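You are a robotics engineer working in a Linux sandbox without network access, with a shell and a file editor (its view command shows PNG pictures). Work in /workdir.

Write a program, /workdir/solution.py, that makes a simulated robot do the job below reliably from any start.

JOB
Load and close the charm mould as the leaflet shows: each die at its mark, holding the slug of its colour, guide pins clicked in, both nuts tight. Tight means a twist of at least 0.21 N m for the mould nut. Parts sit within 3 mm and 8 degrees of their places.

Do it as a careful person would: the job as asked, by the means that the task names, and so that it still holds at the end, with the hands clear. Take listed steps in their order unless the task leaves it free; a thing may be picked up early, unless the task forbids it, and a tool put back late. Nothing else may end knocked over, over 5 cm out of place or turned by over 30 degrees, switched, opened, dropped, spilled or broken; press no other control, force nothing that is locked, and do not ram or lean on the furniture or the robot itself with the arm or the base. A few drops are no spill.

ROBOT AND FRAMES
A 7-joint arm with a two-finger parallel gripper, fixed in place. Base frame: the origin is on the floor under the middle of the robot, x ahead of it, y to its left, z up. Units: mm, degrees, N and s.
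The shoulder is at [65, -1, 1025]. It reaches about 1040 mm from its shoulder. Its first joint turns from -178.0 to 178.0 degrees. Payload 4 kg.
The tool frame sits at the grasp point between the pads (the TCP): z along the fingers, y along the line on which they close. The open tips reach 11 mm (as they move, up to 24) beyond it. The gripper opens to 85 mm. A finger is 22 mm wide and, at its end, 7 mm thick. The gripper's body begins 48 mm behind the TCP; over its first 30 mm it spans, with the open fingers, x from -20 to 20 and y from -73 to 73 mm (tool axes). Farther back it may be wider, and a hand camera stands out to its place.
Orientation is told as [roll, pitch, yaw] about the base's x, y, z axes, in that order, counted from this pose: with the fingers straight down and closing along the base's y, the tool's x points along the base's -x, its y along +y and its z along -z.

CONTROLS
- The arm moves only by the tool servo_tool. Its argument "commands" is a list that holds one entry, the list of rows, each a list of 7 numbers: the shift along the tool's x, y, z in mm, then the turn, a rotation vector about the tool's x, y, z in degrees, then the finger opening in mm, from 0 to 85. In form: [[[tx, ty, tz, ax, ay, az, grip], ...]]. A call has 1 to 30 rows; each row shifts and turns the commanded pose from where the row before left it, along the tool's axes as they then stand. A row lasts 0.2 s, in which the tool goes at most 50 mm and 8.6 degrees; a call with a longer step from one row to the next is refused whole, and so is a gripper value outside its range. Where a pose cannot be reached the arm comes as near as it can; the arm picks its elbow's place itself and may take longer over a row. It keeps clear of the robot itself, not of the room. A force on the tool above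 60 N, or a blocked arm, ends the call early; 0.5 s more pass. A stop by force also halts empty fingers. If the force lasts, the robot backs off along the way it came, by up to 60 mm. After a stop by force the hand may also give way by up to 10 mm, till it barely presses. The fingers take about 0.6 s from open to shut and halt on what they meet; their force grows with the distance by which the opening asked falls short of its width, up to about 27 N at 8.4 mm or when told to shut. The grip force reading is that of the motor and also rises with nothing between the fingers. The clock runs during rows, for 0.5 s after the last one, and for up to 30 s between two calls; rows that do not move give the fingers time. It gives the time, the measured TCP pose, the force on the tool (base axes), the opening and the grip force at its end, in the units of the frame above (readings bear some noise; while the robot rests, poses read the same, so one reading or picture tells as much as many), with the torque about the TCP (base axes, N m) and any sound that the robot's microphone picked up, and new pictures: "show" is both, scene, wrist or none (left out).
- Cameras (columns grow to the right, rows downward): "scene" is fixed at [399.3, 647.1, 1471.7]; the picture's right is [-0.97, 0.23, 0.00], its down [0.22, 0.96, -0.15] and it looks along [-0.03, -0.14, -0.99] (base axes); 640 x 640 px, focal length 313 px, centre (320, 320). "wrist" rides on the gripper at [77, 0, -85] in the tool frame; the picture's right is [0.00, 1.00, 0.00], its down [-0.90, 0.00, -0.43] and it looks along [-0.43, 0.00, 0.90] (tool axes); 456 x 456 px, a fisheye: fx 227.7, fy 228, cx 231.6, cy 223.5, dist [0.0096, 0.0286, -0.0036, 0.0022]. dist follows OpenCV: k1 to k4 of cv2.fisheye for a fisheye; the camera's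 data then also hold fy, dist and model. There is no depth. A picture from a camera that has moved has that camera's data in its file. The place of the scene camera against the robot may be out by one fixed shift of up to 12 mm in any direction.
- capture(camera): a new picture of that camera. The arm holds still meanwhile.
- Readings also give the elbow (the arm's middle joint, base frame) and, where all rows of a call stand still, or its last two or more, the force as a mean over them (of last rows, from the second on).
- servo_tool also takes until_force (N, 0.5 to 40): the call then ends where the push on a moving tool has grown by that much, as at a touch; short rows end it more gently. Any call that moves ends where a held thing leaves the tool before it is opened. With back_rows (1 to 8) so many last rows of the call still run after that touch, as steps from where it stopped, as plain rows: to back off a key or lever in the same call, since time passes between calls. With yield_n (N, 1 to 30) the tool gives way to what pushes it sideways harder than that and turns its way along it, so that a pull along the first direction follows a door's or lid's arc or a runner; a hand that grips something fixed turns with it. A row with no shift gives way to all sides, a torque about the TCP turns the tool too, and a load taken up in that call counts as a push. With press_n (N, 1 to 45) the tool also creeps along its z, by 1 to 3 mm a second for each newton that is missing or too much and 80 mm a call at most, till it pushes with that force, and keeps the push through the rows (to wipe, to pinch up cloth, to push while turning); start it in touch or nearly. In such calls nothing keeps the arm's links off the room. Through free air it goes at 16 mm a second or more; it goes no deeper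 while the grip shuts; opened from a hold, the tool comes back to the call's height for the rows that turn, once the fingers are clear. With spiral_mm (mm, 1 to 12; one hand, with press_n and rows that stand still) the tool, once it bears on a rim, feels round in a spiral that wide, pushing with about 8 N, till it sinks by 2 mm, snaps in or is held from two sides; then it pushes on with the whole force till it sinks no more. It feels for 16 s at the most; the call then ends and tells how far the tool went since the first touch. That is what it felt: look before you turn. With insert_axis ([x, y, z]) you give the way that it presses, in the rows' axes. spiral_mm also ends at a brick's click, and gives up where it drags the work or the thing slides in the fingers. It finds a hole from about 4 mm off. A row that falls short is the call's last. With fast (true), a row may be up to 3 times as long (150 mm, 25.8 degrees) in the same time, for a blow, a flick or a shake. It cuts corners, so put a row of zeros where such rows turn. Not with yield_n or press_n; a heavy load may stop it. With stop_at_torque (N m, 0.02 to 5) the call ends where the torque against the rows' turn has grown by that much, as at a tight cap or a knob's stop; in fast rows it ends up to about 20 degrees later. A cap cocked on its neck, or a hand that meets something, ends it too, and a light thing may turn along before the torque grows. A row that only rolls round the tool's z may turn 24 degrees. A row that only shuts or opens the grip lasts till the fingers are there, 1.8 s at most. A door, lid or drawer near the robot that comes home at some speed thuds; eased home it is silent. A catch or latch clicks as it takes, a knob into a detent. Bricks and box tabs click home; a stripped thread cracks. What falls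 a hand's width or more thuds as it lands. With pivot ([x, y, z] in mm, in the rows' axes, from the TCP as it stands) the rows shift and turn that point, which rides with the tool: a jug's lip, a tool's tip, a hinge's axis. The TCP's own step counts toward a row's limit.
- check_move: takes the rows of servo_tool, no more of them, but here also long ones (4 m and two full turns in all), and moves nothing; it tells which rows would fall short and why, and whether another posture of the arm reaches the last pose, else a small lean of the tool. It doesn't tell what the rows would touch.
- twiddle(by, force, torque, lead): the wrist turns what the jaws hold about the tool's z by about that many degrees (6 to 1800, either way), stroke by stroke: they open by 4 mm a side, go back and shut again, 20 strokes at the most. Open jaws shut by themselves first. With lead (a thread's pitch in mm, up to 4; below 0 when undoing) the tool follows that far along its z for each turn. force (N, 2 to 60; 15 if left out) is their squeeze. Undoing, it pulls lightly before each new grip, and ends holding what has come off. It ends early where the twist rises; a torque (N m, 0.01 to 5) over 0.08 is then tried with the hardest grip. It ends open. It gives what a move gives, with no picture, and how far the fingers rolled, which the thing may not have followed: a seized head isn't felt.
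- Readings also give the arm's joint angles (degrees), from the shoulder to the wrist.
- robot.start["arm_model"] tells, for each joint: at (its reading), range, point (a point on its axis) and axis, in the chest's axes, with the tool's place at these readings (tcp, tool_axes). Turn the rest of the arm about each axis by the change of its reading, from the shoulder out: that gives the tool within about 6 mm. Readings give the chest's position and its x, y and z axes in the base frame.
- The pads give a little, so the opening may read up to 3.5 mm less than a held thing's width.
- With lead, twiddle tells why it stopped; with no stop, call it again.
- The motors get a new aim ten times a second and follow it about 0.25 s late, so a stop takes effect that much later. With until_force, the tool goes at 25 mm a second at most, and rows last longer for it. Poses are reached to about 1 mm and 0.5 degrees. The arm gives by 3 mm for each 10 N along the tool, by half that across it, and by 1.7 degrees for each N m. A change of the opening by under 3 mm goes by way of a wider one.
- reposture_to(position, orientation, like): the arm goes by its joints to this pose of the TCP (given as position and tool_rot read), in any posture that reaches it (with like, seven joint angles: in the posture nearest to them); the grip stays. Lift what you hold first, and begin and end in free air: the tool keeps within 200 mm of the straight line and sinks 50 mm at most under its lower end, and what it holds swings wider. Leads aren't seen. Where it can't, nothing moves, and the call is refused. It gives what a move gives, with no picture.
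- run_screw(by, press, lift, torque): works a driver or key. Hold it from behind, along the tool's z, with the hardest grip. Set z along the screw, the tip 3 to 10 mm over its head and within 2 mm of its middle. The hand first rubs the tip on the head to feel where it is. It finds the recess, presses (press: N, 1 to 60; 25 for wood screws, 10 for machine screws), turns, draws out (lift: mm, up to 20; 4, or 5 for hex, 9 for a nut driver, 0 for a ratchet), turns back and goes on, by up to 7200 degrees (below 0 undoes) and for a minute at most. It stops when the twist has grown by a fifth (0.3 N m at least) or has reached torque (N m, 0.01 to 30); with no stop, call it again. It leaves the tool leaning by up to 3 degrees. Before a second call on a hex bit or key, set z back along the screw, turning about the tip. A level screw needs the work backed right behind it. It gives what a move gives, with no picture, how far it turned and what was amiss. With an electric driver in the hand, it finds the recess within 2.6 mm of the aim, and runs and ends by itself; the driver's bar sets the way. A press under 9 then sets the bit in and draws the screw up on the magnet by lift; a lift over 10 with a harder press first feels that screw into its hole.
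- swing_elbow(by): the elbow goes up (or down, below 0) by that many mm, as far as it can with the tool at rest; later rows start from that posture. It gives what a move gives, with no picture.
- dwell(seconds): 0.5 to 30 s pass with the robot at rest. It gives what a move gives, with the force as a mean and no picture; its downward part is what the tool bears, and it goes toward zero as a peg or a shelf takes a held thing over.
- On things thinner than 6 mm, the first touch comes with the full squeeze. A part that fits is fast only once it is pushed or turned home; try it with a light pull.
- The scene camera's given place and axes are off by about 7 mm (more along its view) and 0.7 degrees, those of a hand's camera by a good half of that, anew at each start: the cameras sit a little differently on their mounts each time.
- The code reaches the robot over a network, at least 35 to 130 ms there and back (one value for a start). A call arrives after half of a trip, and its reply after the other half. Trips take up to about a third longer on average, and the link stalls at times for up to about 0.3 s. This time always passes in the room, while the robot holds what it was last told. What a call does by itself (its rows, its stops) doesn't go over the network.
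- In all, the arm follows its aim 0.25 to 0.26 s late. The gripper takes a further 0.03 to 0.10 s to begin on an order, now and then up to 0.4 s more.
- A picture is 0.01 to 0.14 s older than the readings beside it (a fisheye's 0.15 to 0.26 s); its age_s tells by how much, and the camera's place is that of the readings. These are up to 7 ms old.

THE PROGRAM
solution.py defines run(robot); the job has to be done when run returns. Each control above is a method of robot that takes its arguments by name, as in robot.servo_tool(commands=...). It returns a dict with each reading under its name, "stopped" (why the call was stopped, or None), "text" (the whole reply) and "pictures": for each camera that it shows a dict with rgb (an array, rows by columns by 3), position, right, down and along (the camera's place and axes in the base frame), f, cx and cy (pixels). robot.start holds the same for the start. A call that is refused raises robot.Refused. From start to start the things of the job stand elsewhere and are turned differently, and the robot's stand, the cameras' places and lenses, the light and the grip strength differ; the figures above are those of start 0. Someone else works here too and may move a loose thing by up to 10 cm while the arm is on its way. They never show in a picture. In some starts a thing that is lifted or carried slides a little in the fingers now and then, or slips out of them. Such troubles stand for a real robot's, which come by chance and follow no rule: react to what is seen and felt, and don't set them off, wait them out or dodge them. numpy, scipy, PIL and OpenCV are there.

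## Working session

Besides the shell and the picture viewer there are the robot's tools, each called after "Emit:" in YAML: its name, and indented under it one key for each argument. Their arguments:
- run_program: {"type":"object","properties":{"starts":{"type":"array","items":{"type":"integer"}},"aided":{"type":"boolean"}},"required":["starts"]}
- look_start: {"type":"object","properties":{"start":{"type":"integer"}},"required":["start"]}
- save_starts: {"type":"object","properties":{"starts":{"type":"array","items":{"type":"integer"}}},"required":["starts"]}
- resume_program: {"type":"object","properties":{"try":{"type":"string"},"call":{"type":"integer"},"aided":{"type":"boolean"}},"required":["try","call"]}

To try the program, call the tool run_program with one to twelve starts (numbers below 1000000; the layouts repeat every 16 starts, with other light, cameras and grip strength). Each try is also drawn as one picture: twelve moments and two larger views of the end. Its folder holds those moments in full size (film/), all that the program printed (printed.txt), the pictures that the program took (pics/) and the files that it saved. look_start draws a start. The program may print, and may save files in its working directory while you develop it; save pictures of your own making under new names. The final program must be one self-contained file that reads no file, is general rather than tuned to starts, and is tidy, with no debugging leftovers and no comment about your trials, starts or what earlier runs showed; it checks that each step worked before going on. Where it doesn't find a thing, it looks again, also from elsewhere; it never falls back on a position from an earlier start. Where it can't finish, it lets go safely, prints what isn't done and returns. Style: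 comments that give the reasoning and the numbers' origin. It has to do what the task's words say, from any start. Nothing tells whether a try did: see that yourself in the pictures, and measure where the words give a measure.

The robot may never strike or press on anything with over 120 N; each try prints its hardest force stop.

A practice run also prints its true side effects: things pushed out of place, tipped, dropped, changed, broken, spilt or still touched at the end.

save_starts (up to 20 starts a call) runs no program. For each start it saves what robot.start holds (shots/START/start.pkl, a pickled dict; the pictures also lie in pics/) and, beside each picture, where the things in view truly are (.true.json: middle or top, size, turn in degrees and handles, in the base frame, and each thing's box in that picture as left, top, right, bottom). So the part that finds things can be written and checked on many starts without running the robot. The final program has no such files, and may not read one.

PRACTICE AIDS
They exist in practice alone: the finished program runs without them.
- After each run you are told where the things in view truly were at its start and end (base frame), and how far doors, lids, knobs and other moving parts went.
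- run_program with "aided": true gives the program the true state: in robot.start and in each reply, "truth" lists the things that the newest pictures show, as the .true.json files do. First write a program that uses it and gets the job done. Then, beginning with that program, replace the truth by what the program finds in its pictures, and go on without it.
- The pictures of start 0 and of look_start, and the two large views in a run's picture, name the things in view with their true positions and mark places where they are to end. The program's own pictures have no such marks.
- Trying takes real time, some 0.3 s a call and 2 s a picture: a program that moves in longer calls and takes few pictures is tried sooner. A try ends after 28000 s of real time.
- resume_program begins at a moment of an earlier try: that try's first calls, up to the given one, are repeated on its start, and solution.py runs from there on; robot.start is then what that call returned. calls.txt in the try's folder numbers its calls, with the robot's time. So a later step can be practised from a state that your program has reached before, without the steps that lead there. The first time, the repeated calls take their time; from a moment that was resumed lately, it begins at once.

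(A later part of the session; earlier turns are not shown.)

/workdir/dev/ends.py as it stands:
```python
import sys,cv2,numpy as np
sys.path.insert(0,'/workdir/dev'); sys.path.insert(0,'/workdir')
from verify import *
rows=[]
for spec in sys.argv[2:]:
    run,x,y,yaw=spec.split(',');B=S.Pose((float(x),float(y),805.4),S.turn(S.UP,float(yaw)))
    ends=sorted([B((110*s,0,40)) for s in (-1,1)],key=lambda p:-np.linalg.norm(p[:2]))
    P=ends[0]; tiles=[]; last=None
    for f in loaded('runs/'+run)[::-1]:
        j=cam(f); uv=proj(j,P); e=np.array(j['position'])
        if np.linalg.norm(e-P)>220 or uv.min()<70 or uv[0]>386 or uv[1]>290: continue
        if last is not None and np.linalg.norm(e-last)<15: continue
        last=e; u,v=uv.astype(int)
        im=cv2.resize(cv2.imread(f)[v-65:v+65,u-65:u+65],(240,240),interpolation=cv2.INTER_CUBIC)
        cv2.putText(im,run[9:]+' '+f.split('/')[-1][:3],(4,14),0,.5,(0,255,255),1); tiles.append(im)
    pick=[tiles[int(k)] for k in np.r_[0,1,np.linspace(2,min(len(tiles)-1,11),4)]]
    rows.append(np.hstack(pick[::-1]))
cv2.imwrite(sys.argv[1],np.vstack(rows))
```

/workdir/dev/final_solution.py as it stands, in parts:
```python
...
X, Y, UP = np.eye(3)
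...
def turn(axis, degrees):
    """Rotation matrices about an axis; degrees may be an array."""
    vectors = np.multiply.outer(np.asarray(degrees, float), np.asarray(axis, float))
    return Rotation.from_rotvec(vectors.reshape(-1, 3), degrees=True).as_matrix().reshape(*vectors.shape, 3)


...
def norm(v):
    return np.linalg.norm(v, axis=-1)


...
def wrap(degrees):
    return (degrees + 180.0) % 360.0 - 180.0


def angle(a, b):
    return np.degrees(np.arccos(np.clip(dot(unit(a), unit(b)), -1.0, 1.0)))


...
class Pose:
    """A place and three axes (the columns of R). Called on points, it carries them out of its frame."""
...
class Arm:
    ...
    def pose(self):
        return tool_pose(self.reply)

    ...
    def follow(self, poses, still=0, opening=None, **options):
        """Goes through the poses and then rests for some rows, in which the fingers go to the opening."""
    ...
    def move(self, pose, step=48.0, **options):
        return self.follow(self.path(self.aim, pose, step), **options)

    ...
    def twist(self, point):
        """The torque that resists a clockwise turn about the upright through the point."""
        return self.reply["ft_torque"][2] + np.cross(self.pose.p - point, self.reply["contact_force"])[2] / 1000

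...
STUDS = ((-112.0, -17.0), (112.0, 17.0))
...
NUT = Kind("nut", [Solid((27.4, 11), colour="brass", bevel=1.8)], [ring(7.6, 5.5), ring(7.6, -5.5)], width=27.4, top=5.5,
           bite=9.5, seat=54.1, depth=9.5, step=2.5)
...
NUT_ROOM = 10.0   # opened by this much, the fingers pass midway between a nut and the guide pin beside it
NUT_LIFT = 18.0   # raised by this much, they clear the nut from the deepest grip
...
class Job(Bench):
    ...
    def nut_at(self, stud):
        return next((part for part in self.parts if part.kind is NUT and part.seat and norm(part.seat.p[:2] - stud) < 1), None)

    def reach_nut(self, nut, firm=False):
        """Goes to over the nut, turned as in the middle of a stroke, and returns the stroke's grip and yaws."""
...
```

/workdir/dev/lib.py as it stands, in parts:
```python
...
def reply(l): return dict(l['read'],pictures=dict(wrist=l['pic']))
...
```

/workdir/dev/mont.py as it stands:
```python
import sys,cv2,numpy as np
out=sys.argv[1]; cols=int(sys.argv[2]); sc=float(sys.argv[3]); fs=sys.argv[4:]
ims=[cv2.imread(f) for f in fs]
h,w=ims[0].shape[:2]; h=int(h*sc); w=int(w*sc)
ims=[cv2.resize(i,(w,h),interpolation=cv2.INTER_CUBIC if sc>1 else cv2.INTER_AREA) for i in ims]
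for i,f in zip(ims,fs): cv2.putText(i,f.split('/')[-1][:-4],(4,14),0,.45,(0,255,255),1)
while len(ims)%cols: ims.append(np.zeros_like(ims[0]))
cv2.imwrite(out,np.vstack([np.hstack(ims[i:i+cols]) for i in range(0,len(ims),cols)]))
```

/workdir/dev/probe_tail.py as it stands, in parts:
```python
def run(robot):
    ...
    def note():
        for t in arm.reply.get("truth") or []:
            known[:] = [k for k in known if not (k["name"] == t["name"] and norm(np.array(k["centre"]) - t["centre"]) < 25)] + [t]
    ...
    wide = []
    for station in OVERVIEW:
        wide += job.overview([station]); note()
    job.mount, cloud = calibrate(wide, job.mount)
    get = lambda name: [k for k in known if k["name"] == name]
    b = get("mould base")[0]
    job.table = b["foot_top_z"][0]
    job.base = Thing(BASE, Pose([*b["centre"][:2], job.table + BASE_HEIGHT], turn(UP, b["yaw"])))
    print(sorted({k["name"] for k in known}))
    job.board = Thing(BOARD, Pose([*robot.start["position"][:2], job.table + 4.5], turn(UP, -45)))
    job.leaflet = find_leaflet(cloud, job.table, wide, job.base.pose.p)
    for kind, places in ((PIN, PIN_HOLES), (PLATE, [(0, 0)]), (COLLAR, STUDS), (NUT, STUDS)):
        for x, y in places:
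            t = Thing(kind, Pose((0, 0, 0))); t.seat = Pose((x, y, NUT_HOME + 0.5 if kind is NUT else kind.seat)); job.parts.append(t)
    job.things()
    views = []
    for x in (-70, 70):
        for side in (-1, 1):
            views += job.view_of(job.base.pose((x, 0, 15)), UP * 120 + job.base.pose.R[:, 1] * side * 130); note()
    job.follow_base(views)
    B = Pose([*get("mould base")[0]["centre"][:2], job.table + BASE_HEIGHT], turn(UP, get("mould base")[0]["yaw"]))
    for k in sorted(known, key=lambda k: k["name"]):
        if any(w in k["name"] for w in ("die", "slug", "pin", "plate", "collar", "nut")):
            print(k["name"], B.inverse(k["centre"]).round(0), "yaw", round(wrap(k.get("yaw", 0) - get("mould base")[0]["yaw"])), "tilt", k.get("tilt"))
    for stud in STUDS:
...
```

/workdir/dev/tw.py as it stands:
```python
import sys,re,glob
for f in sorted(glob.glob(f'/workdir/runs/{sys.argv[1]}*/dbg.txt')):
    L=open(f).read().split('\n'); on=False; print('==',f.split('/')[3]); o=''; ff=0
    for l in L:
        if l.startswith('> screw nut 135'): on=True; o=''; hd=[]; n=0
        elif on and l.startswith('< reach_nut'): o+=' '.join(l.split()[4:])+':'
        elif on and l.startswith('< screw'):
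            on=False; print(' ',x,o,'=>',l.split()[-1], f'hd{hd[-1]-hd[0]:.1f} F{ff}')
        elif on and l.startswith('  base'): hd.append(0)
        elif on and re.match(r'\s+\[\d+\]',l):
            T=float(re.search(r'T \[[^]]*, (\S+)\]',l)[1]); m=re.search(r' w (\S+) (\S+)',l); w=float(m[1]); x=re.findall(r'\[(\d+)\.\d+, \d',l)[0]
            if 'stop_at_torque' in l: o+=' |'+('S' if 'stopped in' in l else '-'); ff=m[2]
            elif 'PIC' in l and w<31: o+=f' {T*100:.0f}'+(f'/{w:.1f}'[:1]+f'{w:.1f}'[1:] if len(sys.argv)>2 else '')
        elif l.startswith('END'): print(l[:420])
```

```bash
cd /workdir; python3 dev/tw.py 023 w | cut -c1-420; ls runs | tr '\n' ' '
```

```text
== 023_start113
  208 lean 0 225: |- |- => 135>None hd0.0 F23.8
  360 lean 12 45: |- |- |- => 135>None hd0.0 F23.7
  209 lean 0 225: |- |- => 135>None hd0.0 F23.4
  362 lean 12 45: |- |- |- => 135>None hd0.0 F23.8
  208 lean 0 225: |S 6/7.8 10/7.8 6/7.5 4/7.5 -8/7.1 -2/6.0 15/6.0 25/6.0 24/6.0 12/6.0 23/6.0 33/6.0 38/6.0 => 135>111 hd0.0 F23.7
  361 lean 12 45: |S 18/5.7 16/5.7 14/5.7 14/5.7 20/6.0 16/6.0 18/6.0 20/6.0 17/6.0 |S 21/5.9 15/6.0 23/6.0 18/6.0 20/6.0 21/6.0 25/6.0 23/6.0 21/6.0 24/6.0 24/6.0 31/6.0 26/6.0 31/6.0 => 135>81 hd0.0 F23.4
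  207 lean 0 225: |S 35/5.8 33/6.4 34/6.6 => 135>26 hd0.0 F24.1
END die[-72, -1, 3]t0 slu[-72, -1, 17]t0 die[-23, 0, 3]t0 slu[-24, 1, 17]t0 die[24, 0, 3]t0 slu[25, 1, 17]t0 die[72, 1, 3]t0 slu[72, 1, 17]t0 pla[-1, 1, 39]t0 col[-111, -17, 37]t0 col[113, 17, 37]t0 pin[108, -20, 20]t1 nut[-112, -18, 47]t0 pin[-108, 20, 19]t1 nut[113, 17, 48]t0
== 023_start124
  235 lean 0 90: |- |- => 135>None hd0.0 F38.6
  410 lean 12 45: |- |- |- => 135>None hd0.0 F38.5
  238 lean 0 90: |- |- => 135>None hd0.0 F38.9
  408 lean 12 45: |- |- |- => 135>None hd0.0 F38.8
  235 lean 0 90: |S 13/6.1 21/6.1 20/6.1 29/6.1 32/6.1 30/6.1 => 135>59 hd0.0 F38.9
  409 lean 12 45: |S 12/7.8 14/7.8 16/7.8 17/7.8 15/7.8 14/7.8 15/7.6 7/7.6 0/6.9 -11/6.5 |S 19/6.0 20/6.0 18/6.0 18/6.0 23/6.0 28/6.0 27/6.0 26/5.5 27/5.5 26/5.5 39/5.5 => 135>80 hd0.0 F39.1
  235 lean 0 90: |S 45/6.2 => 135>15 hd0.0 F38.7
END die[-72, 1, 3]t0 slu[-72, 0, 17]t0 die[-23, 1, 3]t0 slu[-24, 1, 17]t0 die[25, 0, 3]t0 slu[25, 0, 17]t0 die[72, 1, 3]t0 slu[71, 2, 17]t0 pla[0, 1, 39]t0 col[-113, -16, 37]t0 col[111, 18, 37]t0 pin[108, -20, 20]t0 nut[-112, -17, 47]t0 pin[-108, 20, 19]t1 nut[112, 18, 48]t0
== 023_start134
  181 lean 0 225: |- |- => 135>None hd0.0 F29.7
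  393 lean 22 90: |- |- => 135>None hd0.0 F29.9
  181 lean 0 225: |- |- => 135>None hd0.0 F29.5
  394 lean 22 90: |- |- => 135>None hd0.0 F29.9
  181 lean 0 225: |S 22/7.3 21/7.3 20/7.9 19/7.9 16/7.9 12/7.9 10/7.7 -3/7.4 -3/6.8 10/6.1 22/6.1 23/6.1 22/6.1 15/6.1 37/6.1 => 135>79 hd0.0 F29.9
  395 lean 22 90: |S 13/6.2 12/5.7 13/5.7 18/5.7 19/5.7 19/5.7 15/5.7 24/5.7 24/5.7 23/5.7 25/5.7 24/5.7 33/5.7 => 135>73 hd0.0 F29.4
END die[-72, 1, 3]t0 slu[-72, 1, 17]t0 die[-24, 0, 3]t0 slu[-24, 0, 17]t0 die[24, 0, 3]t0 slu[23, 0, 17]t0 die[71, -1, 3]t0 slu[72, 0, 17]t0 pla[-1, 0, 39]t0 col[-113, -16, 37]t0 col[111, 17, 37]t0 pin[107, -20, 20]t0 nut[-113, -16, 47]t0 pin[-108, 20, 19]t0 nut[112, 16, 48]t0
== 023_start147
  136 lean 0 225: |- |- => 135>None hd0.0 F21.6
  358 lean 0 90: |- |- => 135>None hd0.0 F22.0
  132 lean 0 225: |- |- => 135>None hd0.0 F22.1
  359 lean 0 90: |- |- => 135>None hd0.0 F21.5
  134 lean 0 225: |S 22/5.9 18/5.9 24/5.9 22/5.9 24/5.9 25/6.1 25/6.7 21/7.1 15/7.1 20/7.5 17/7.5 15/7.8 16/7.8 12/7.8 5/7.6 -5/7.6 -9/6.9 -5/5.8 => 135>None hd0.0 F21.9
  358 lean 0 90: |S 13/6.1 14/6.1 18/6.1 18/6.1 18/6.1 18/6.1 20/6.1 18/6.1 21/6.1 26/6.1 22/6.1 24/6.1 23/6.1 23/6.4 23/6.8 19/7.1 17/7.1 21/7.7 16/7.7 13/8.1 13/8.1 |S 22/5.7 28/5.7 26/5.7 29/5.7 32/5.7 => 135>125 hd0.0 F21.6
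  135 lean 0 225: |S 25/6.1 32/6.3 22/6.6 25/7.2 19/7.7 => 135>15 hd0.0 F21.9
END die[-72, -1, 2]t0 die[-24, -1, 2]t0 slu[-24, -1, 16]t0 die[24, 0, 2]t0 die[72, 0, 2]t0 slu[72, 1, 16]t0 pla[1, 1, 39]t0 pin[109, -20, 19]t1 nut[-112, -17, 47]t0 pin[-108, 20, 19]t1 nut[113, 17, 47]t0
== 023_start150
  178 lean 0 225: |- |- => 135>None hd0.0 F43.2
  390 lean 22 90: |- |- => 135>None hd0.0 F42.7
  178 lean 0 225: |- |- => 135>None hd0.0 F43.0
  390 lean 22 90: |- |- => 135>None hd0.0 F42.8
  178 lean 0 225: |S 18/7.6 21/7.6 22/7.6 23/7.6 18/7.6 37/8.3 => 135>46 hd0.0 F42.8
  389 lean 22 90: |S 20/5.7 10/5.7 21/5.7 17/5.7 20/5.7 17/5.7 25/5.7 25/5.7 26/5.7 29/5.7 28/5.7 => 135>78 hd0.0 F42.8
  178 lean 0 225: |S 15/7.8 => 135>3 hd0.0 F42.6
END die[-72, 0, 3]t0 slu[-73, 0, 17]t0 die[-24, 0, 3]t0 slu[-25, 0, 17]t0 die[23, 1, 3]t0 die[71, 2, 3]t0 slu[70, 2, 17]t0 pla[0, 1, 39]t0 pin[108, -18, 20]t1 nut[-112, -17, 47]t0 pin[-109, 20, 19]t0 nut[111, 18, 48]t0
== 023_start153
  381 lean 22 45: |- |- |- => 135>None hd0.0 F35.1
  187 lean 0 225: |- |- => 135>None hd0.0 F34.6
  381 lean 22 45: |- |- |- => 135>None hd0.0 F34.6
  191 lean 0 225: |- |- => 135>None hd0.0 F35.1
  381 lean 22 45: |- |S 10/6.0 13/6.0 24/6.0 31/6.0 39/6.0 => 135>80 hd0.0 F34.8
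  190 lean 0 225: |S 14/7.4 15/7.4 13/7.4 13/7.4 20/7.4 22/7.4 23/7.4 21/7.4 25/7.4 26/7.4 23/7.4 27/7.4 33/7.4 30/7.4 => 135>53 hd0.0 F35.0
  385 lean 22 45: |S 30/7.6 31/7.6 32/7.6 => 135>7 hd0.0 F35.0
END die[-72, 0, 3]t0 slu[-71, -1, 17]t0 die[-24, -1, 3]t0 slu[-24, -1, 17]t0 die[23, 0, 3]t0 slu[24, -1, 17]t0 die[72, -1, 3]t0 slu[72, -1, 16]t0 pla[1, 0, 39]t0 col[-111, -16, 38]t0 col[112, 17, 36]t0 pin[-108, 20, 20]t1 nut[-112, -17, 49]t0 pin[108, -21, 19]t0 nut[112, 16, 47]t0
003_start0 004_start0 005_start8 006_start8 007_start8 008_start11 008_start14 008_start8 009_start18 009_start22 009_start23 009_start24 010_start16 010_start17 010_start19 010_start20 010_start21 010_start25 010_start26 010_start27 010_start28 010_start29 010_start30 010_start31 011_start16 011_start18 011_start19 011_start20 011_start21 011_start23 011_start26 011_start28 012_start32 012_start34 012_start35 012_start36 012_start38 012_start40 012_start43 012_start46 013_start48 013_start50 013_start53 013_start54 013_start56 013_start62 014_start64 014_start66 014_start69 014_start70 014_start72 014_start78 015_start81 015_start82 015_start86 015_start89 015_start91 015_start94 016_start100 016_start103 016_start106 016_start108 016_start109 016_start99 017_start111 017_start115 017_start118 017_start119 017_start122 017_start124 018_start112 018_start113 018_start114 018_start117 018_start120 018_start121 019_start132 019_start134 019_start138 019_start139 019_start141 019_start142 020_start114 020_start118 020_start121 020_start124 020_start134 020_start141 021_start113 021_start118 021_start124 021_start130 021_start134 021_start141 022_start144 022_start145 022_start147 022_start150 022_start153 022_start156 023_start113 023_start124 023_start134 023_start147 023_start150 023_start153 024_start146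 024_start149 024_start155 024_start157 024_start166 024_start172 025_start148 025_start151 025_start152 025_start154 025_start158 025_start159 026_start157 027_start157 # notes (dev only)
```

```bash
cd /workdir
python3 - <<'EOF'
s=open('/workdir/dev/probe_tail.py').read()
head=s[:s.index("    views = []\n")]
open('/workdir/dev/probe_head.py','w').write(head.replace('''    print(sorted({k["name"] for k in known}))\n''',''))
EOF
cat > dev/probe2.py <<'EOF'
    nut = job.nut_at(STUDS[1])
    grip, yaws = job.reach_nut(nut, True); note()
    print("lean", angle(grip.R[:, 2], -UP), "span", np.ptp(yaws), "grip", grip.p.round(1))
    centre = job.base.pose(nut.seat.p)
    hold = lambda a: Pose(centre, turn(UP, yaws[0] - a)) @ grip
    def rel():
        note(); n = min(get("mould nut"), key=lambda k: norm(np.array(k["centre"]) - centre))
        return n["yaw"] - get("mould base")[0]["yaw"]
    r0 = rel(); gone = lambda: -wrap(rel() - r0)
    def take(a):
        arm.move(hold(a) + UP * NUT_LIFT, step=20, still=1); arm.move(hold(a), until_force=6); arm.grip(0)
        centre[:2] += 0.06 * np.array(arm.reply["contact_force"])[:2]
    def leave():
        arm.grip(NUT.width + NUT_ROOM); arm.follow([arm.aim + UP * NUT_LIFT], still=1, show="wrist")
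    def walk(angles):
        line = []
        for a in angles:
            arm.follow([hold(a)]); t0 = arm.twist(centre)
            arm.follow([], still=1, show="wrist")
            line.append(f"{gone():.0f}:{t0*100:.0f},{arm.twist(centre)*100:.0f}/{arm.width:.1f}")
        return " ".join(line)
    take(26 + 90); print("finger force", arm.reply["finger_force"], arm.width)
    print("undo", walk(np.arange(112, 50, -6))); leave(); g = gone(); print("now", g)
    take(26 + 90 + g); print("redo", walk(26 + 90 + g + np.arange(3, -g + 22, 3))); leave(); print("now", gone())
    for per_row in (3.1, 3.1, 7.6, 7.6, 22.6, 22.6):
        a = 26 + gone(); take(a)
        arm.follow([hold(t) for t in np.linspace(a, a + 45, int(45 / per_row) + 2)[1:]], fast=per_row > 8); leave()
        print("stroke", per_row, "->", gone(), "base", get("mould base")[0]["yaw"])
    a = 26 + 90 + gone(); arm.move(hold(a) + UP * NUT_LIFT, step=20, still=1); arm.move(hold(a), until_force=6)
    arm.reply = robot.twiddle(by=60, force=60, torque=0.35, lead=1.25); print(arm.reply["text"][-420:]); arm.aim = arm.pose; arm.opening = arm.width
    leave(); print("twiddle ->", gone(), "base", get("mould base")[0]["yaw"])
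EOF
cat dev/final_solution.py dev/probe_head.py dev/probe2.py > solution.py; python3 -c "import solution"
```

```text
(no output)
```

Emit:
resume_program:
  try: "024_start157"
  call: 564
  aided: true

```text
start 157: the program ran to its end; ended at 1185 s after 124 calls; force stops 0; side effects: none; picture: runs/028_start157/film.png
truly, at the start (base frame, mm): mould base middle [268.0, 649.0, 822.0], turned -134.0 degrees; heart die middle [369.0, 283.0, 800.0], turned -45.0 degrees; plastic slug middle [351.0, 381.0, 796.0], turned -45.0 degrees; star die middle [207.0, 375.0, 791.0], turned -86.0 degrees; plastic slug middle [414.0, 301.0, 796.0], turned -114.0 degrees; flower die middle [431.0, 241.0, 800.0], turned -30.0 degrees; plastic slug middle [314.0, 417.0, 796.0], turned -45.0 degrees; butterfly die middle [336.0, 337.0, 800.0], turned 55.0 degrees; plastic slug middle [387.0, 344.0, 796.0], turned -45.0 degrees; pressure plate middle [449.0, 393.0, 814.0], turned -45.0 degrees; steel collar middle [306.0, 552.0, 785.0], turned -4.0 degrees; steel collar middle [620.0, 298.0, 785.0], turned -98.0 degrees; guide pin middle [590.0, 265.0, 817.0], turned -45.0 degrees; mould nut middle [461.0, 197.0, 794.0], turned -45.0 degrees; guide pin middle [551.0, 226.0, 817.0], turned -45.0 degrees; mould nut middle [438.0, 124.0, 785.0], turned 129.0 degrees
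truly, at the end (base frame, mm): mould base middle [270.0, 649.0, 822.0], turned -135.0 degrees; pressure plate middle [270.0, 648.0, 844.0], turned -135.0 degrees; mould nut middle [337.0, 740.0, 854.0], turned -78.0 degrees; guide pin middle [179.0, 587.0, 824.0], turned -45.0 degrees; mould nut middle [202.0, 557.0, 852.0], turned 86.0 degrees; bottle top middle [214.0, 779.0, 791.0], turned -22.0 degrees; bottle top middle [187.0, 805.0, 791.0], turned -45.0 degrees; bottle top middle [239.0, 804.0, 791.0], turned 24.0 degrees; steel cap dish middle [226.0, 818.0, 789.0], turned -45.0 degrees; rose charm middle [460.0, 623.0, 785.0], turned -45.0 degrees; bottle top middle [213.0, 831.0, 791.0], turned 1.0 degrees; bottle top middle [265.0, 830.0, 791.0], turned 70.0 degrees; heart charm middle [488.0, 574.0, 785.0], turned -45.0 degrees; flower charm middle [450.0, 730.0, 816.0], turned -44.0 degrees; flower charm middle [426.0, 766.0, 816.0], turned -59.0 degrees; bottle top middle [238.0, 856.0, 791.0], turned 47.0 degrees
lean 0.00011459665254114654 span 135.0 grip [ 0.   0.  19.6]
finger force 22.4 27.8
undo -0:-4,-7/27.6 -0:5,4/27.3 -0:9,12/26.1 -1:-21,-11/25.9 -6:-31,-14/25.9 -12:-24,-15/25.9 -18:-25,-16/25.9 -24:-18,-12/25.9 -30:-15,-9/25.9 -36:-20,-7/25.9 -42:-14,-9/25.9
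now -42.0
redo -42:12,8/28.1 -42:-3,2/28.1 -42:7,8/27.5 -42:5,2/27.5 -42:-7,-5/27.4 -42:-1,-2/27.0 -42:-11,-7/26.5 -42:4,1/26.1 -40:18,8/26.1 -38:20,12/26.1 -35:19,16/26.1 -32:23,14/26.1 -29:21,15/26.1 -26:22,12/26.1 -24:20,18/26.1 -21:28,12/26.1 -18:24,18/26.1 -15:22,18/26.1 -13:24,19/26.1 -11:30,20/26.1 -10:20,19/26.8
now -10.0
stroke 3.1 -> -7.0 base -135.0
stroke 3.1 -> -6.0 base -135.0
stroke 7.6 -> -4.0 base -135.0
stroke 7.6 -> -3.0 base -135.0
stroke 22.6 -> -2.0 base -135.0
stroke 22.6 -> -2.0 base -135.0
: 1183.5
position: [202.4, 557.4, 872.9]
tool_rot: [-0.3, 0.2, -120.4]
contact_force: [0.2, 1.2, 0.6]
mean force: [0.14, 0.27, 0.37]
ft_torque: [-0.01, -0.01, 0.01]
grip_width: 42.6
finger_force: 0.1
joint angles: [82.0, 44.5, 12.6, 73.2, -10.1, 63.1, -8.8]
elbow: [103.2, 292.1, 1324.4]
chest position: [-0.1, -0.0, 1024.8]
chest axes: [[1.0, 0.0, 0.0], [0.0, 1.0, 0.0], [0.0, 0.0, 1.0]]
fingers rolled: 60.0
strokes: 2
twiddle -> -1.0 base -135.0
```

```bash
cd /workdir; cp dev/final_solution.py solution.py; md5sum solution.py
```

```text
876b5d8903396fcaeafbabcb515692cb  solution.py
```

Emit:
run_program:
  starts: [160,161,163,169]

```text
start 160: the program ran to its end; ended at 922 s after 533 calls; force stops 0; side effects: none; picture: runs/029_start160/film.png
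truly, at the start (base frame, mm): mould base middle [327.0, 625.0, 822.0], turned -135.0 degrees; heart die middle [475.0, 318.0, 800.0], turned -45.0 degrees; plastic slug middle [457.0, 416.0, 796.0], turned -45.0 degrees; star die middle [286.0, 426.0, 791.0], turned 119.0 degrees; plastic slug middle [530.0, 342.0, 796.0], turned -45.0 degrees; flower die middle [463.0, 250.0, 791.0], turned -157.0 degrees; plastic slug middle [420.0, 453.0, 796.0], turned -45.0 degrees; butterfly die middle [430.0, 363.0, 800.0], turned -45.0 degrees; plastic slug middle [494.0, 379.0, 796.0], turned -45.0 degrees; pressure plate middle [555.0, 428.0, 814.0], turned -45.0 degrees; steel collar middle [431.0, 300.0, 785.0], turned 178.0 degrees; steel collar middle [527.0, 184.0, 785.0], turned 125.0 degrees; guide pin middle [697.0, 301.0, 817.0], turned -45.0 degrees; mould nut middle [567.0, 232.0, 794.0], turned -45.0 degrees; guide pin middle [658.0, 262.0, 817.0], turned -45.0 degrees; mould nut middle [614.0, 202.0, 794.0], turned -104.0 degrees
truly, at the end (base frame, mm): mould base middle [329.0, 625.0, 822.0], turned -137.0 degrees; pressure plate middle [329.0, 623.0, 844.0], turned -137.0 degrees; steel collar middle [259.0, 535.0, 841.0], turned 126.0 degrees; guide pin middle [422.0, 683.0, 825.0], turned -46.0 degrees; guide pin middle [237.0, 565.0, 824.0], turned -33.0 degrees; mould nut middle [259.0, 536.0, 852.0], turned -143.0 degrees; mould parts board middle [544.0, 353.0, 791.0], turned -45.0 degrees; heart charm middle [594.0, 609.0, 785.0], turned -45.0 degrees; baking paper middle [793.0, 451.0, 782.0]; baking paper middle [815.0, 471.0, 782.0]; baking paper middle [828.0, 457.0, 781.0]; marbled plastic slab middle [808.0, 511.0, 783.0], turned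 -45.0 degrees; rose charm middle [566.0, 658.0, 785.0], turned -45.0 degrees; star charm middle [622.0, 652.0, 784.0], turned -45.0 degrees; silicone spatula middle [719.0, 608.0, 783.0], turned -46.0 degrees

start 161: the program ran to its end; ended at 1048 s after 562 calls; force stops 0; side effects: none; picture: runs/029_start161/film.png
truly, at the start (base frame, mm): mould base middle [285.0, 592.0, 822.0], turned 39.0 degrees; heart die middle [320.0, 252.0, 791.0], turned -171.0 degrees; plastic slug middle [351.0, 381.0, 796.0], turned -45.0 degrees; star die middle [249.0, 350.0, 797.0], turned 42.0 degrees; plastic slug middle [438.0, 296.0, 796.0], turned 70.0 degrees; flower die middle [414.0, 238.0, 800.0], turned -45.0 degrees; plastic slug middle [305.0, 441.0, 796.0], turned 72.0 degrees; butterfly die middle [317.0, 332.0, 800.0], turned 56.0 degrees; plastic slug middle [387.0, 344.0, 796.0], turned -45.0 degrees; pressure plate middle [449.0, 393.0, 814.0], turned -45.0 degrees; steel collar middle [114.0, 500.0, 785.0], turned -122.0 degrees; steel collar middle [543.0, 259.0, 794.0], turned 130.0 degrees; guide pin middle [590.0, 265.0, 817.0], turned -45.0 degrees; mould nut middle [462.0, 209.0, 794.0], turned 43.0 degrees; guide pin middle [551.0, 226.0, 817.0], turned -45.0 degrees; mould nut middle [449.0, 144.0, 785.0], turned -113.0 degrees
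truly, at the end (base frame, mm): mould base middle [287.0, 594.0, 822.0], turned 39.0 degrees; pressure plate middle [285.0, 594.0, 844.0], turned -141.0 degrees; steel collar middle [211.0, 510.0, 842.0], turned -117.0 degrees; guide pin middle [383.0, 647.0, 825.0], turned -36.0 degrees; mould nut middle [362.0, 678.0, 853.0], turned 12.0 degrees; guide pin middle [190.0, 541.0, 824.0], turned -50.0 degrees; mould nut middle [210.0, 510.0, 852.0], turned -154.0 degrees; mould parts board middle [438.0, 318.0, 791.0], turned -45.0 degrees; heart charm middle [488.0, 574.0, 785.0], turned -45.0 degrees; baking paper middle [686.0, 416.0, 782.0]; baking paper middle [708.0, 436.0, 782.0]; baking paper middle [721.0, 422.0, 781.0]; rose charm middle [460.0, 623.0, 785.0], turned -45.0 degrees; marbled plastic slab middle [702.0, 476.0, 783.0], turned -45.0 degrees; star charm middle [515.0, 617.0, 784.0], turned -45.0 degrees; silicone spatula middle [612.0, 573.0, 783.0], turned -46.0 degrees
Setback: the red die slipped out.
Setback: the blue die slipped out.

start 163: the program ran to its end; ended at 890 s after 507 calls; force stops 0; side effects: none; picture: runs/029_start163/film.png
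truly, at the start (base frame, mm): mould base middle [246.0, 616.0, 822.0], turned -16.0 degrees; heart die middle [435.0, 329.0, 800.0], turned -46.0 degrees; plastic slug middle [421.0, 451.0, 796.0], turned -45.0 degrees; star die middle [349.0, 444.0, 800.0], turned -45.0 degrees; plastic slug middle [495.0, 378.0, 796.0], turned -45.0 degrees; flower die middle [485.0, 308.0, 800.0], turned -45.0 degrees; plastic slug middle [384.0, 488.0, 796.0], turned -45.0 degrees; butterfly die middle [394.0, 399.0, 800.0], turned -45.0 degrees; plastic slug middle [458.0, 415.0, 796.0], turned -45.0 degrees; pressure plate middle [520.0, 463.0, 814.0], turned -45.0 degrees; steel collar middle [335.0, 379.0, 785.0], turned -122.0 degrees; steel collar middle [381.0, 346.0, 785.0], turned -121.0 degrees; guide pin middle [661.0, 336.0, 817.0], turned -45.0 degrees; mould nut middle [462.0, 247.0, 785.0], turned -64.0 degrees; guide pin middle [622.0, 297.0, 817.0], turned -45.0 degrees; mould nut middle [515.0, 194.0, 785.0], turned -89.0 degrees
truly, at the end (base frame, mm): mould base middle [246.0, 615.0, 822.0], turned -16.0 degrees; pressure plate middle [246.0, 616.0, 844.0], turned -16.0 degrees; steel collar middle [134.0, 631.0, 842.0], turned -130.0 degrees; guide pin middle [344.0, 567.0, 824.0], turned -47.0 degrees; mould nut middle [134.0, 630.0, 852.0], turned -104.0 degrees; guide pin middle [148.0, 664.0, 824.0], turned -44.0 degrees; mould nut middle [359.0, 601.0, 852.0], turned -147.0 degrees; mould parts board middle [509.0, 389.0, 791.0], turned -45.0 degrees; heart charm middle [559.0, 645.0, 785.0], turned -45.0 degrees; baking paper middle [757.0, 487.0, 782.0]; baking paper middle [779.0, 507.0, 782.0]; baking paper middle [792.0, 493.0, 781.0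]; marbled plastic slab middle [772.0, 547.0, 783.0], turned -45.0 degrees; rose charm middle [530.0, 694.0, 785.0], turned -45.0 degrees; star charm middle [586.0, 688.0, 784.0], turned -45.0 degrees; silicone spatula middle [683.0, 644.0, 783.0], turned -46.0 degrees

start 169: the program ran to its end; ended at 1140 s after 583 calls; force stops 0; side effects: none; picture: runs/029_start169/film.png
truly, at the start (base frame, mm): mould base middle [284.0, 680.0, 822.0], turned -158.0 degrees; heart die middle [380.0, 366.0, 798.0], turned -9.0 degrees; plastic slug middle [400.0, 494.0, 796.0], turned 89.0 degrees; star die middle [290.0, 482.0, 800.0], turned 66.0 degrees; plastic slug middle [460.0, 413.0, 796.0], turned -45.0 degrees; flower die middle [401.0, 306.0, 791.0], turned 44.0 degrees; plastic slug middle [349.0, 523.0, 796.0], turned -45.0 degrees; butterfly die middle [359.0, 434.0, 800.0], turned -45.0 degrees; plastic slug middle [419.0, 425.0, 796.0], turned -151.0 degrees; pressure plate middle [484.0, 499.0, 814.0], turned -45.0 degrees; steel collar middle [445.0, 273.0, 785.0], turned -134.0 degrees; steel collar middle [465.0, 231.0, 785.0], turned 37.0 degrees; guide pin middle [626.0, 371.0, 817.0], turned -45.0 degrees; mould nut middle [496.0, 303.0, 794.0], turned -45.0 degrees; guide pin middle [587.0, 332.0, 817.0], turned -45.0 degrees; mould nut middle [537.0, 262.0, 794.0], turned -45.0 degrees
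truly, at the end (base frame, mm): mould base middle [288.0, 676.0, 822.0], turned -160.0 degrees; pressure plate middle [288.0, 676.0, 844.0], turned -160.0 degrees; steel collar middle [387.0, 730.0, 843.0], turned -136.0 degrees; steel collar middle [189.0, 620.0, 841.0], turned 43.0 degrees; guide pin middle [397.0, 695.0, 825.0], turned -37.0 degrees; mould nut middle [387.0, 731.0, 854.0], turned -81.0 degrees; guide pin middle [180.0, 657.0, 824.0], turned -39.0 degrees; mould nut middle [189.0, 621.0, 852.0], turned -76.0 degrees; mould parts board middle [473.0, 424.0, 791.0], turned -45.0 degrees; heart charm middle [524.0, 680.0, 785.0], turned -45.0 degrees; baking paper middle [722.0, 522.0, 782.0]; baking paper middle [744.0, 542.0, 782.0]; baking paper middle [757.0, 528.0, 781.0]; marbled plastic slab middle [737.0, 582.0, 783.0], turned -45.0 degrees; rose charm middle [495.0, 729.0, 785.0], turned -45.0 degrees; star charm middle [551.0, 723.0, 784.0], turned -45.0 degrees
```

```bash
cd /workdir; python3 dev/verify.py /tmp/v29.png 029_start160,327,625,-135 029_start161,285,592,39 029_start163,246,616,-16 029_start169,284,680,-158; python3 dev/ends.py /tmp/ends29.png 029_start160,329,625,-137 029_start161,287,594,39 029_start163,246,615,-16; md5sum solution.py runs/029_start160/solution.py; grep -n "truth\|open(\|pickle\|imwrite" solution.py; cat runs/02[459]_start*/printed.txt | cut -c1-50 | sort | uniq -c; grep -l "slipped out" runs/02[459]_start*/printed.txt
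```

```text
029_start160 runs/029_start160/pics/183_wrist.png
029_start161 runs/029_start161/pics/242_wrist.png
029_start163 runs/029_start163/pics/204_wrist.png
029_start169 runs/029_start169/pics/202_wrist.png
876b5d8903396fcaeafbabcb515692cb  solution.py
876b5d8903396fcaeafbabcb515692cb  runs/029_start160/solution.py
      3 Setback: the arm was stopped: stopped in row 1: th
      1 Setback: the arm was stopped: stopped in row 2: th
      1 Setback: the blue die slipped out.
      1 Setback: the blue slug is not where it was.
      1 Setback: the collar does not sit in its place.
      2 Setback: the collar had to be set aside first.
      1 Setback: the green die slipped out.
      1 Setback: the green slug slipped out.
      1 Setback: the jaws did not close on the blue slug.
      1 Setback: the jaws did not close on the pin.
      2 Setback: the pin is not to be seen.
      4 Setback: the pin slipped out.
      1 Setback: the plate slipped out.
      2 Setback: the red die slipped out.
      1 Setback: the yellow die is not where it was.
      1 Setback: there was no room to grip the pin.
runs/025_start151/printed.txt
runs/025_start152/printed.txt
runs/025_start154/printed.txt
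runs/025_start159/printed.txt
runs/029_start161/printed.txt
```

View /tmp/v29.png

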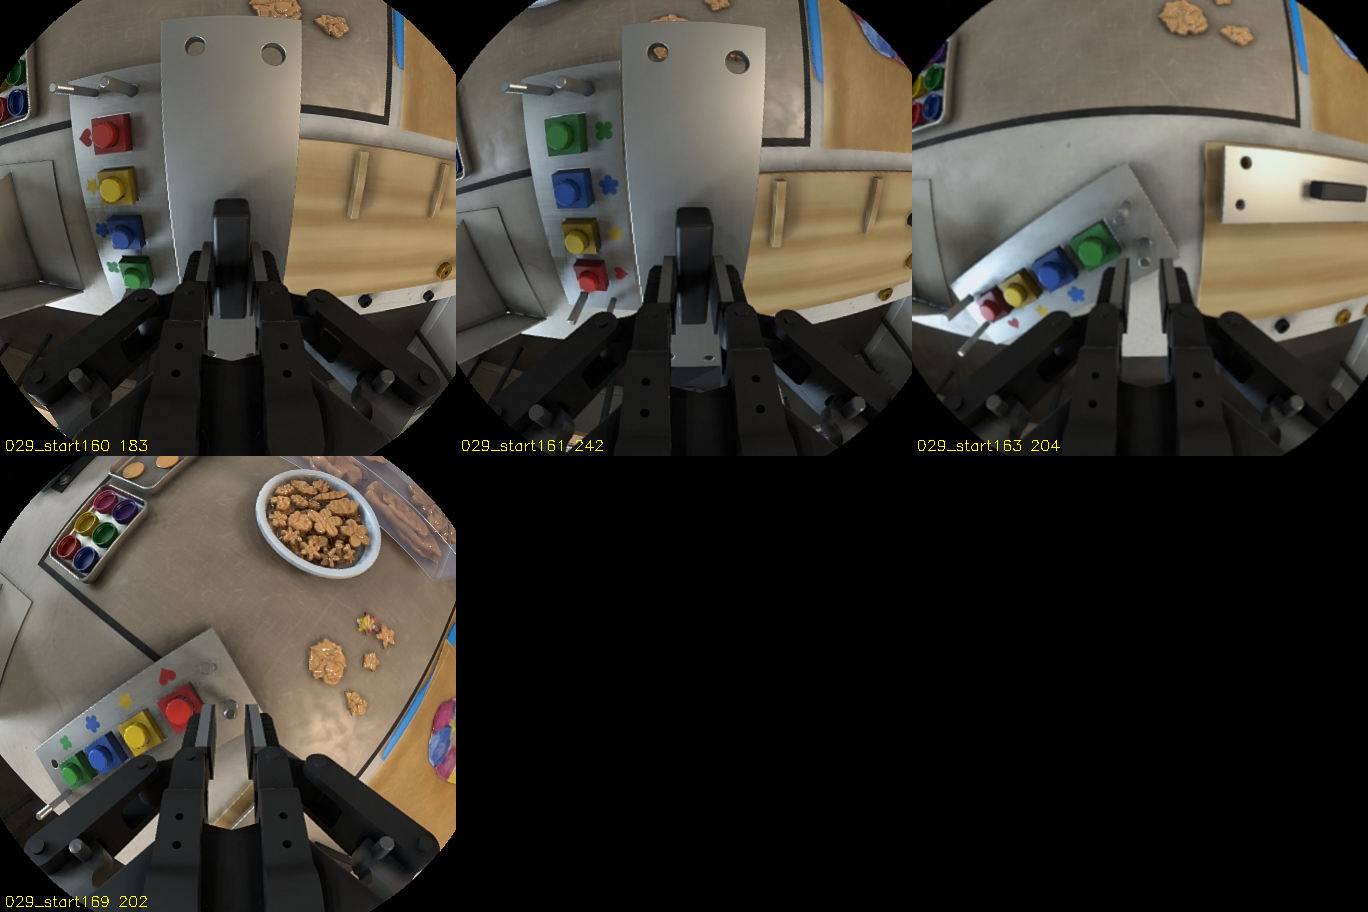

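View /tmp/ends29.png

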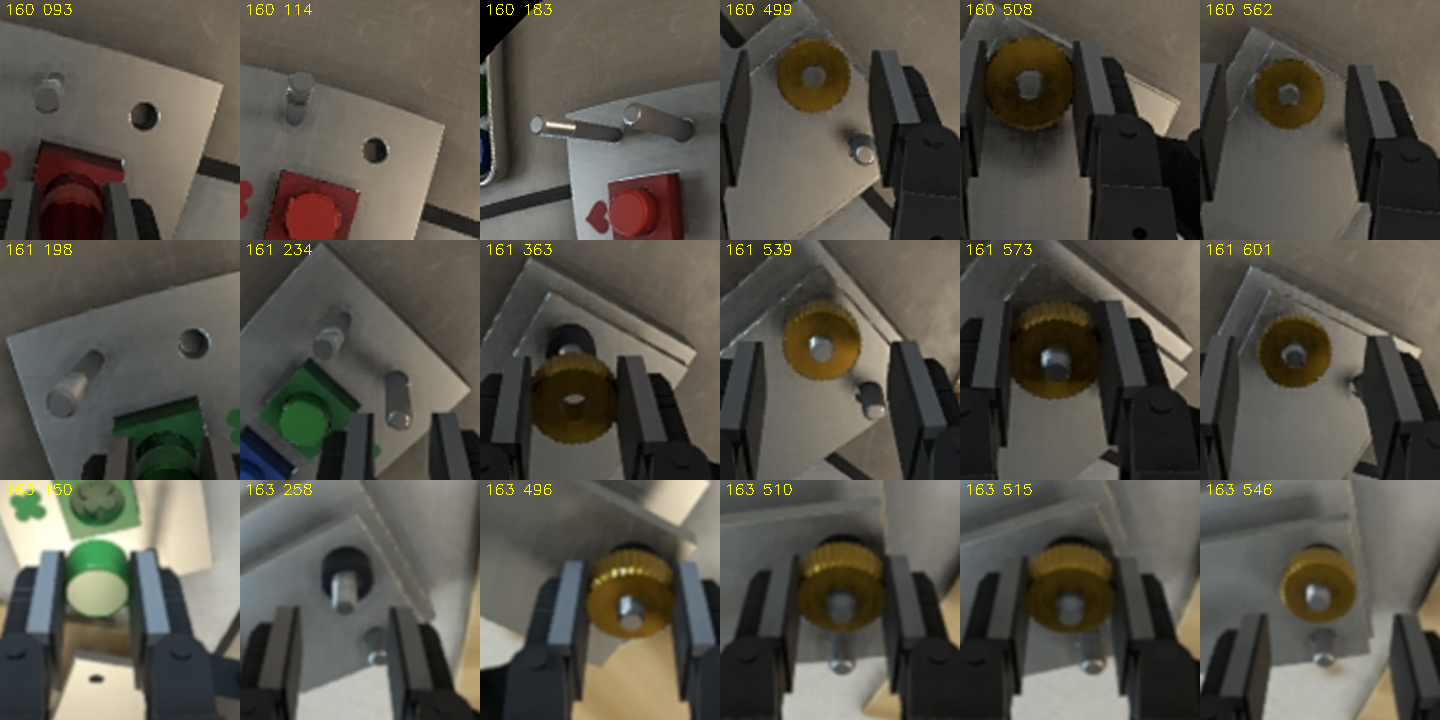

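```bash
cd /workdir; python3 dev/mont.py /tmp/m160.png 4 0.7 $(ls runs/029_start160/pics/*_wrist.png | awk -F/ '{n=$NF+0; if(n>186) print}' | head -12)
```

```text
(no output)
```

View /tmp/m160.png

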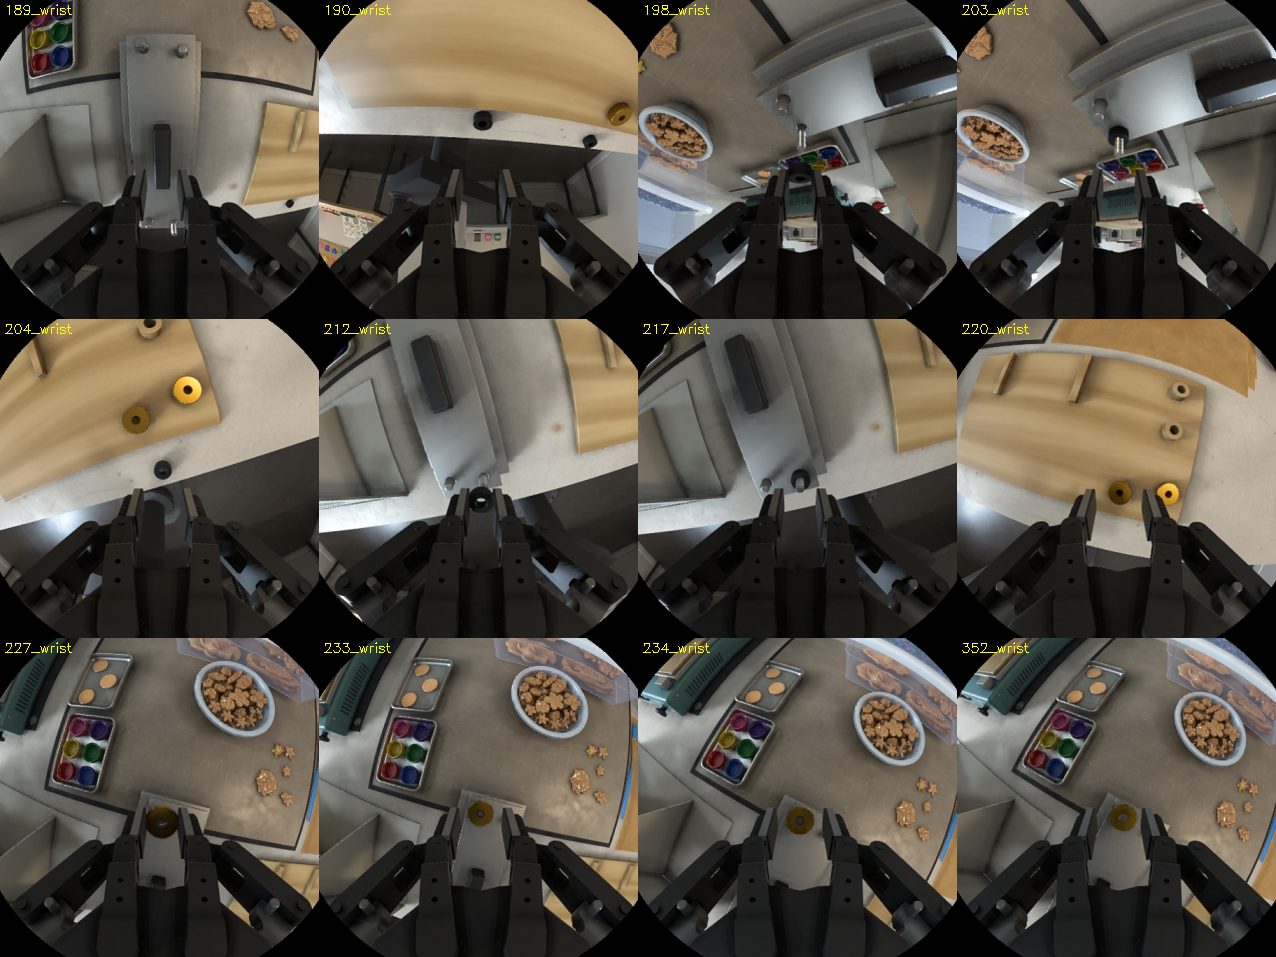

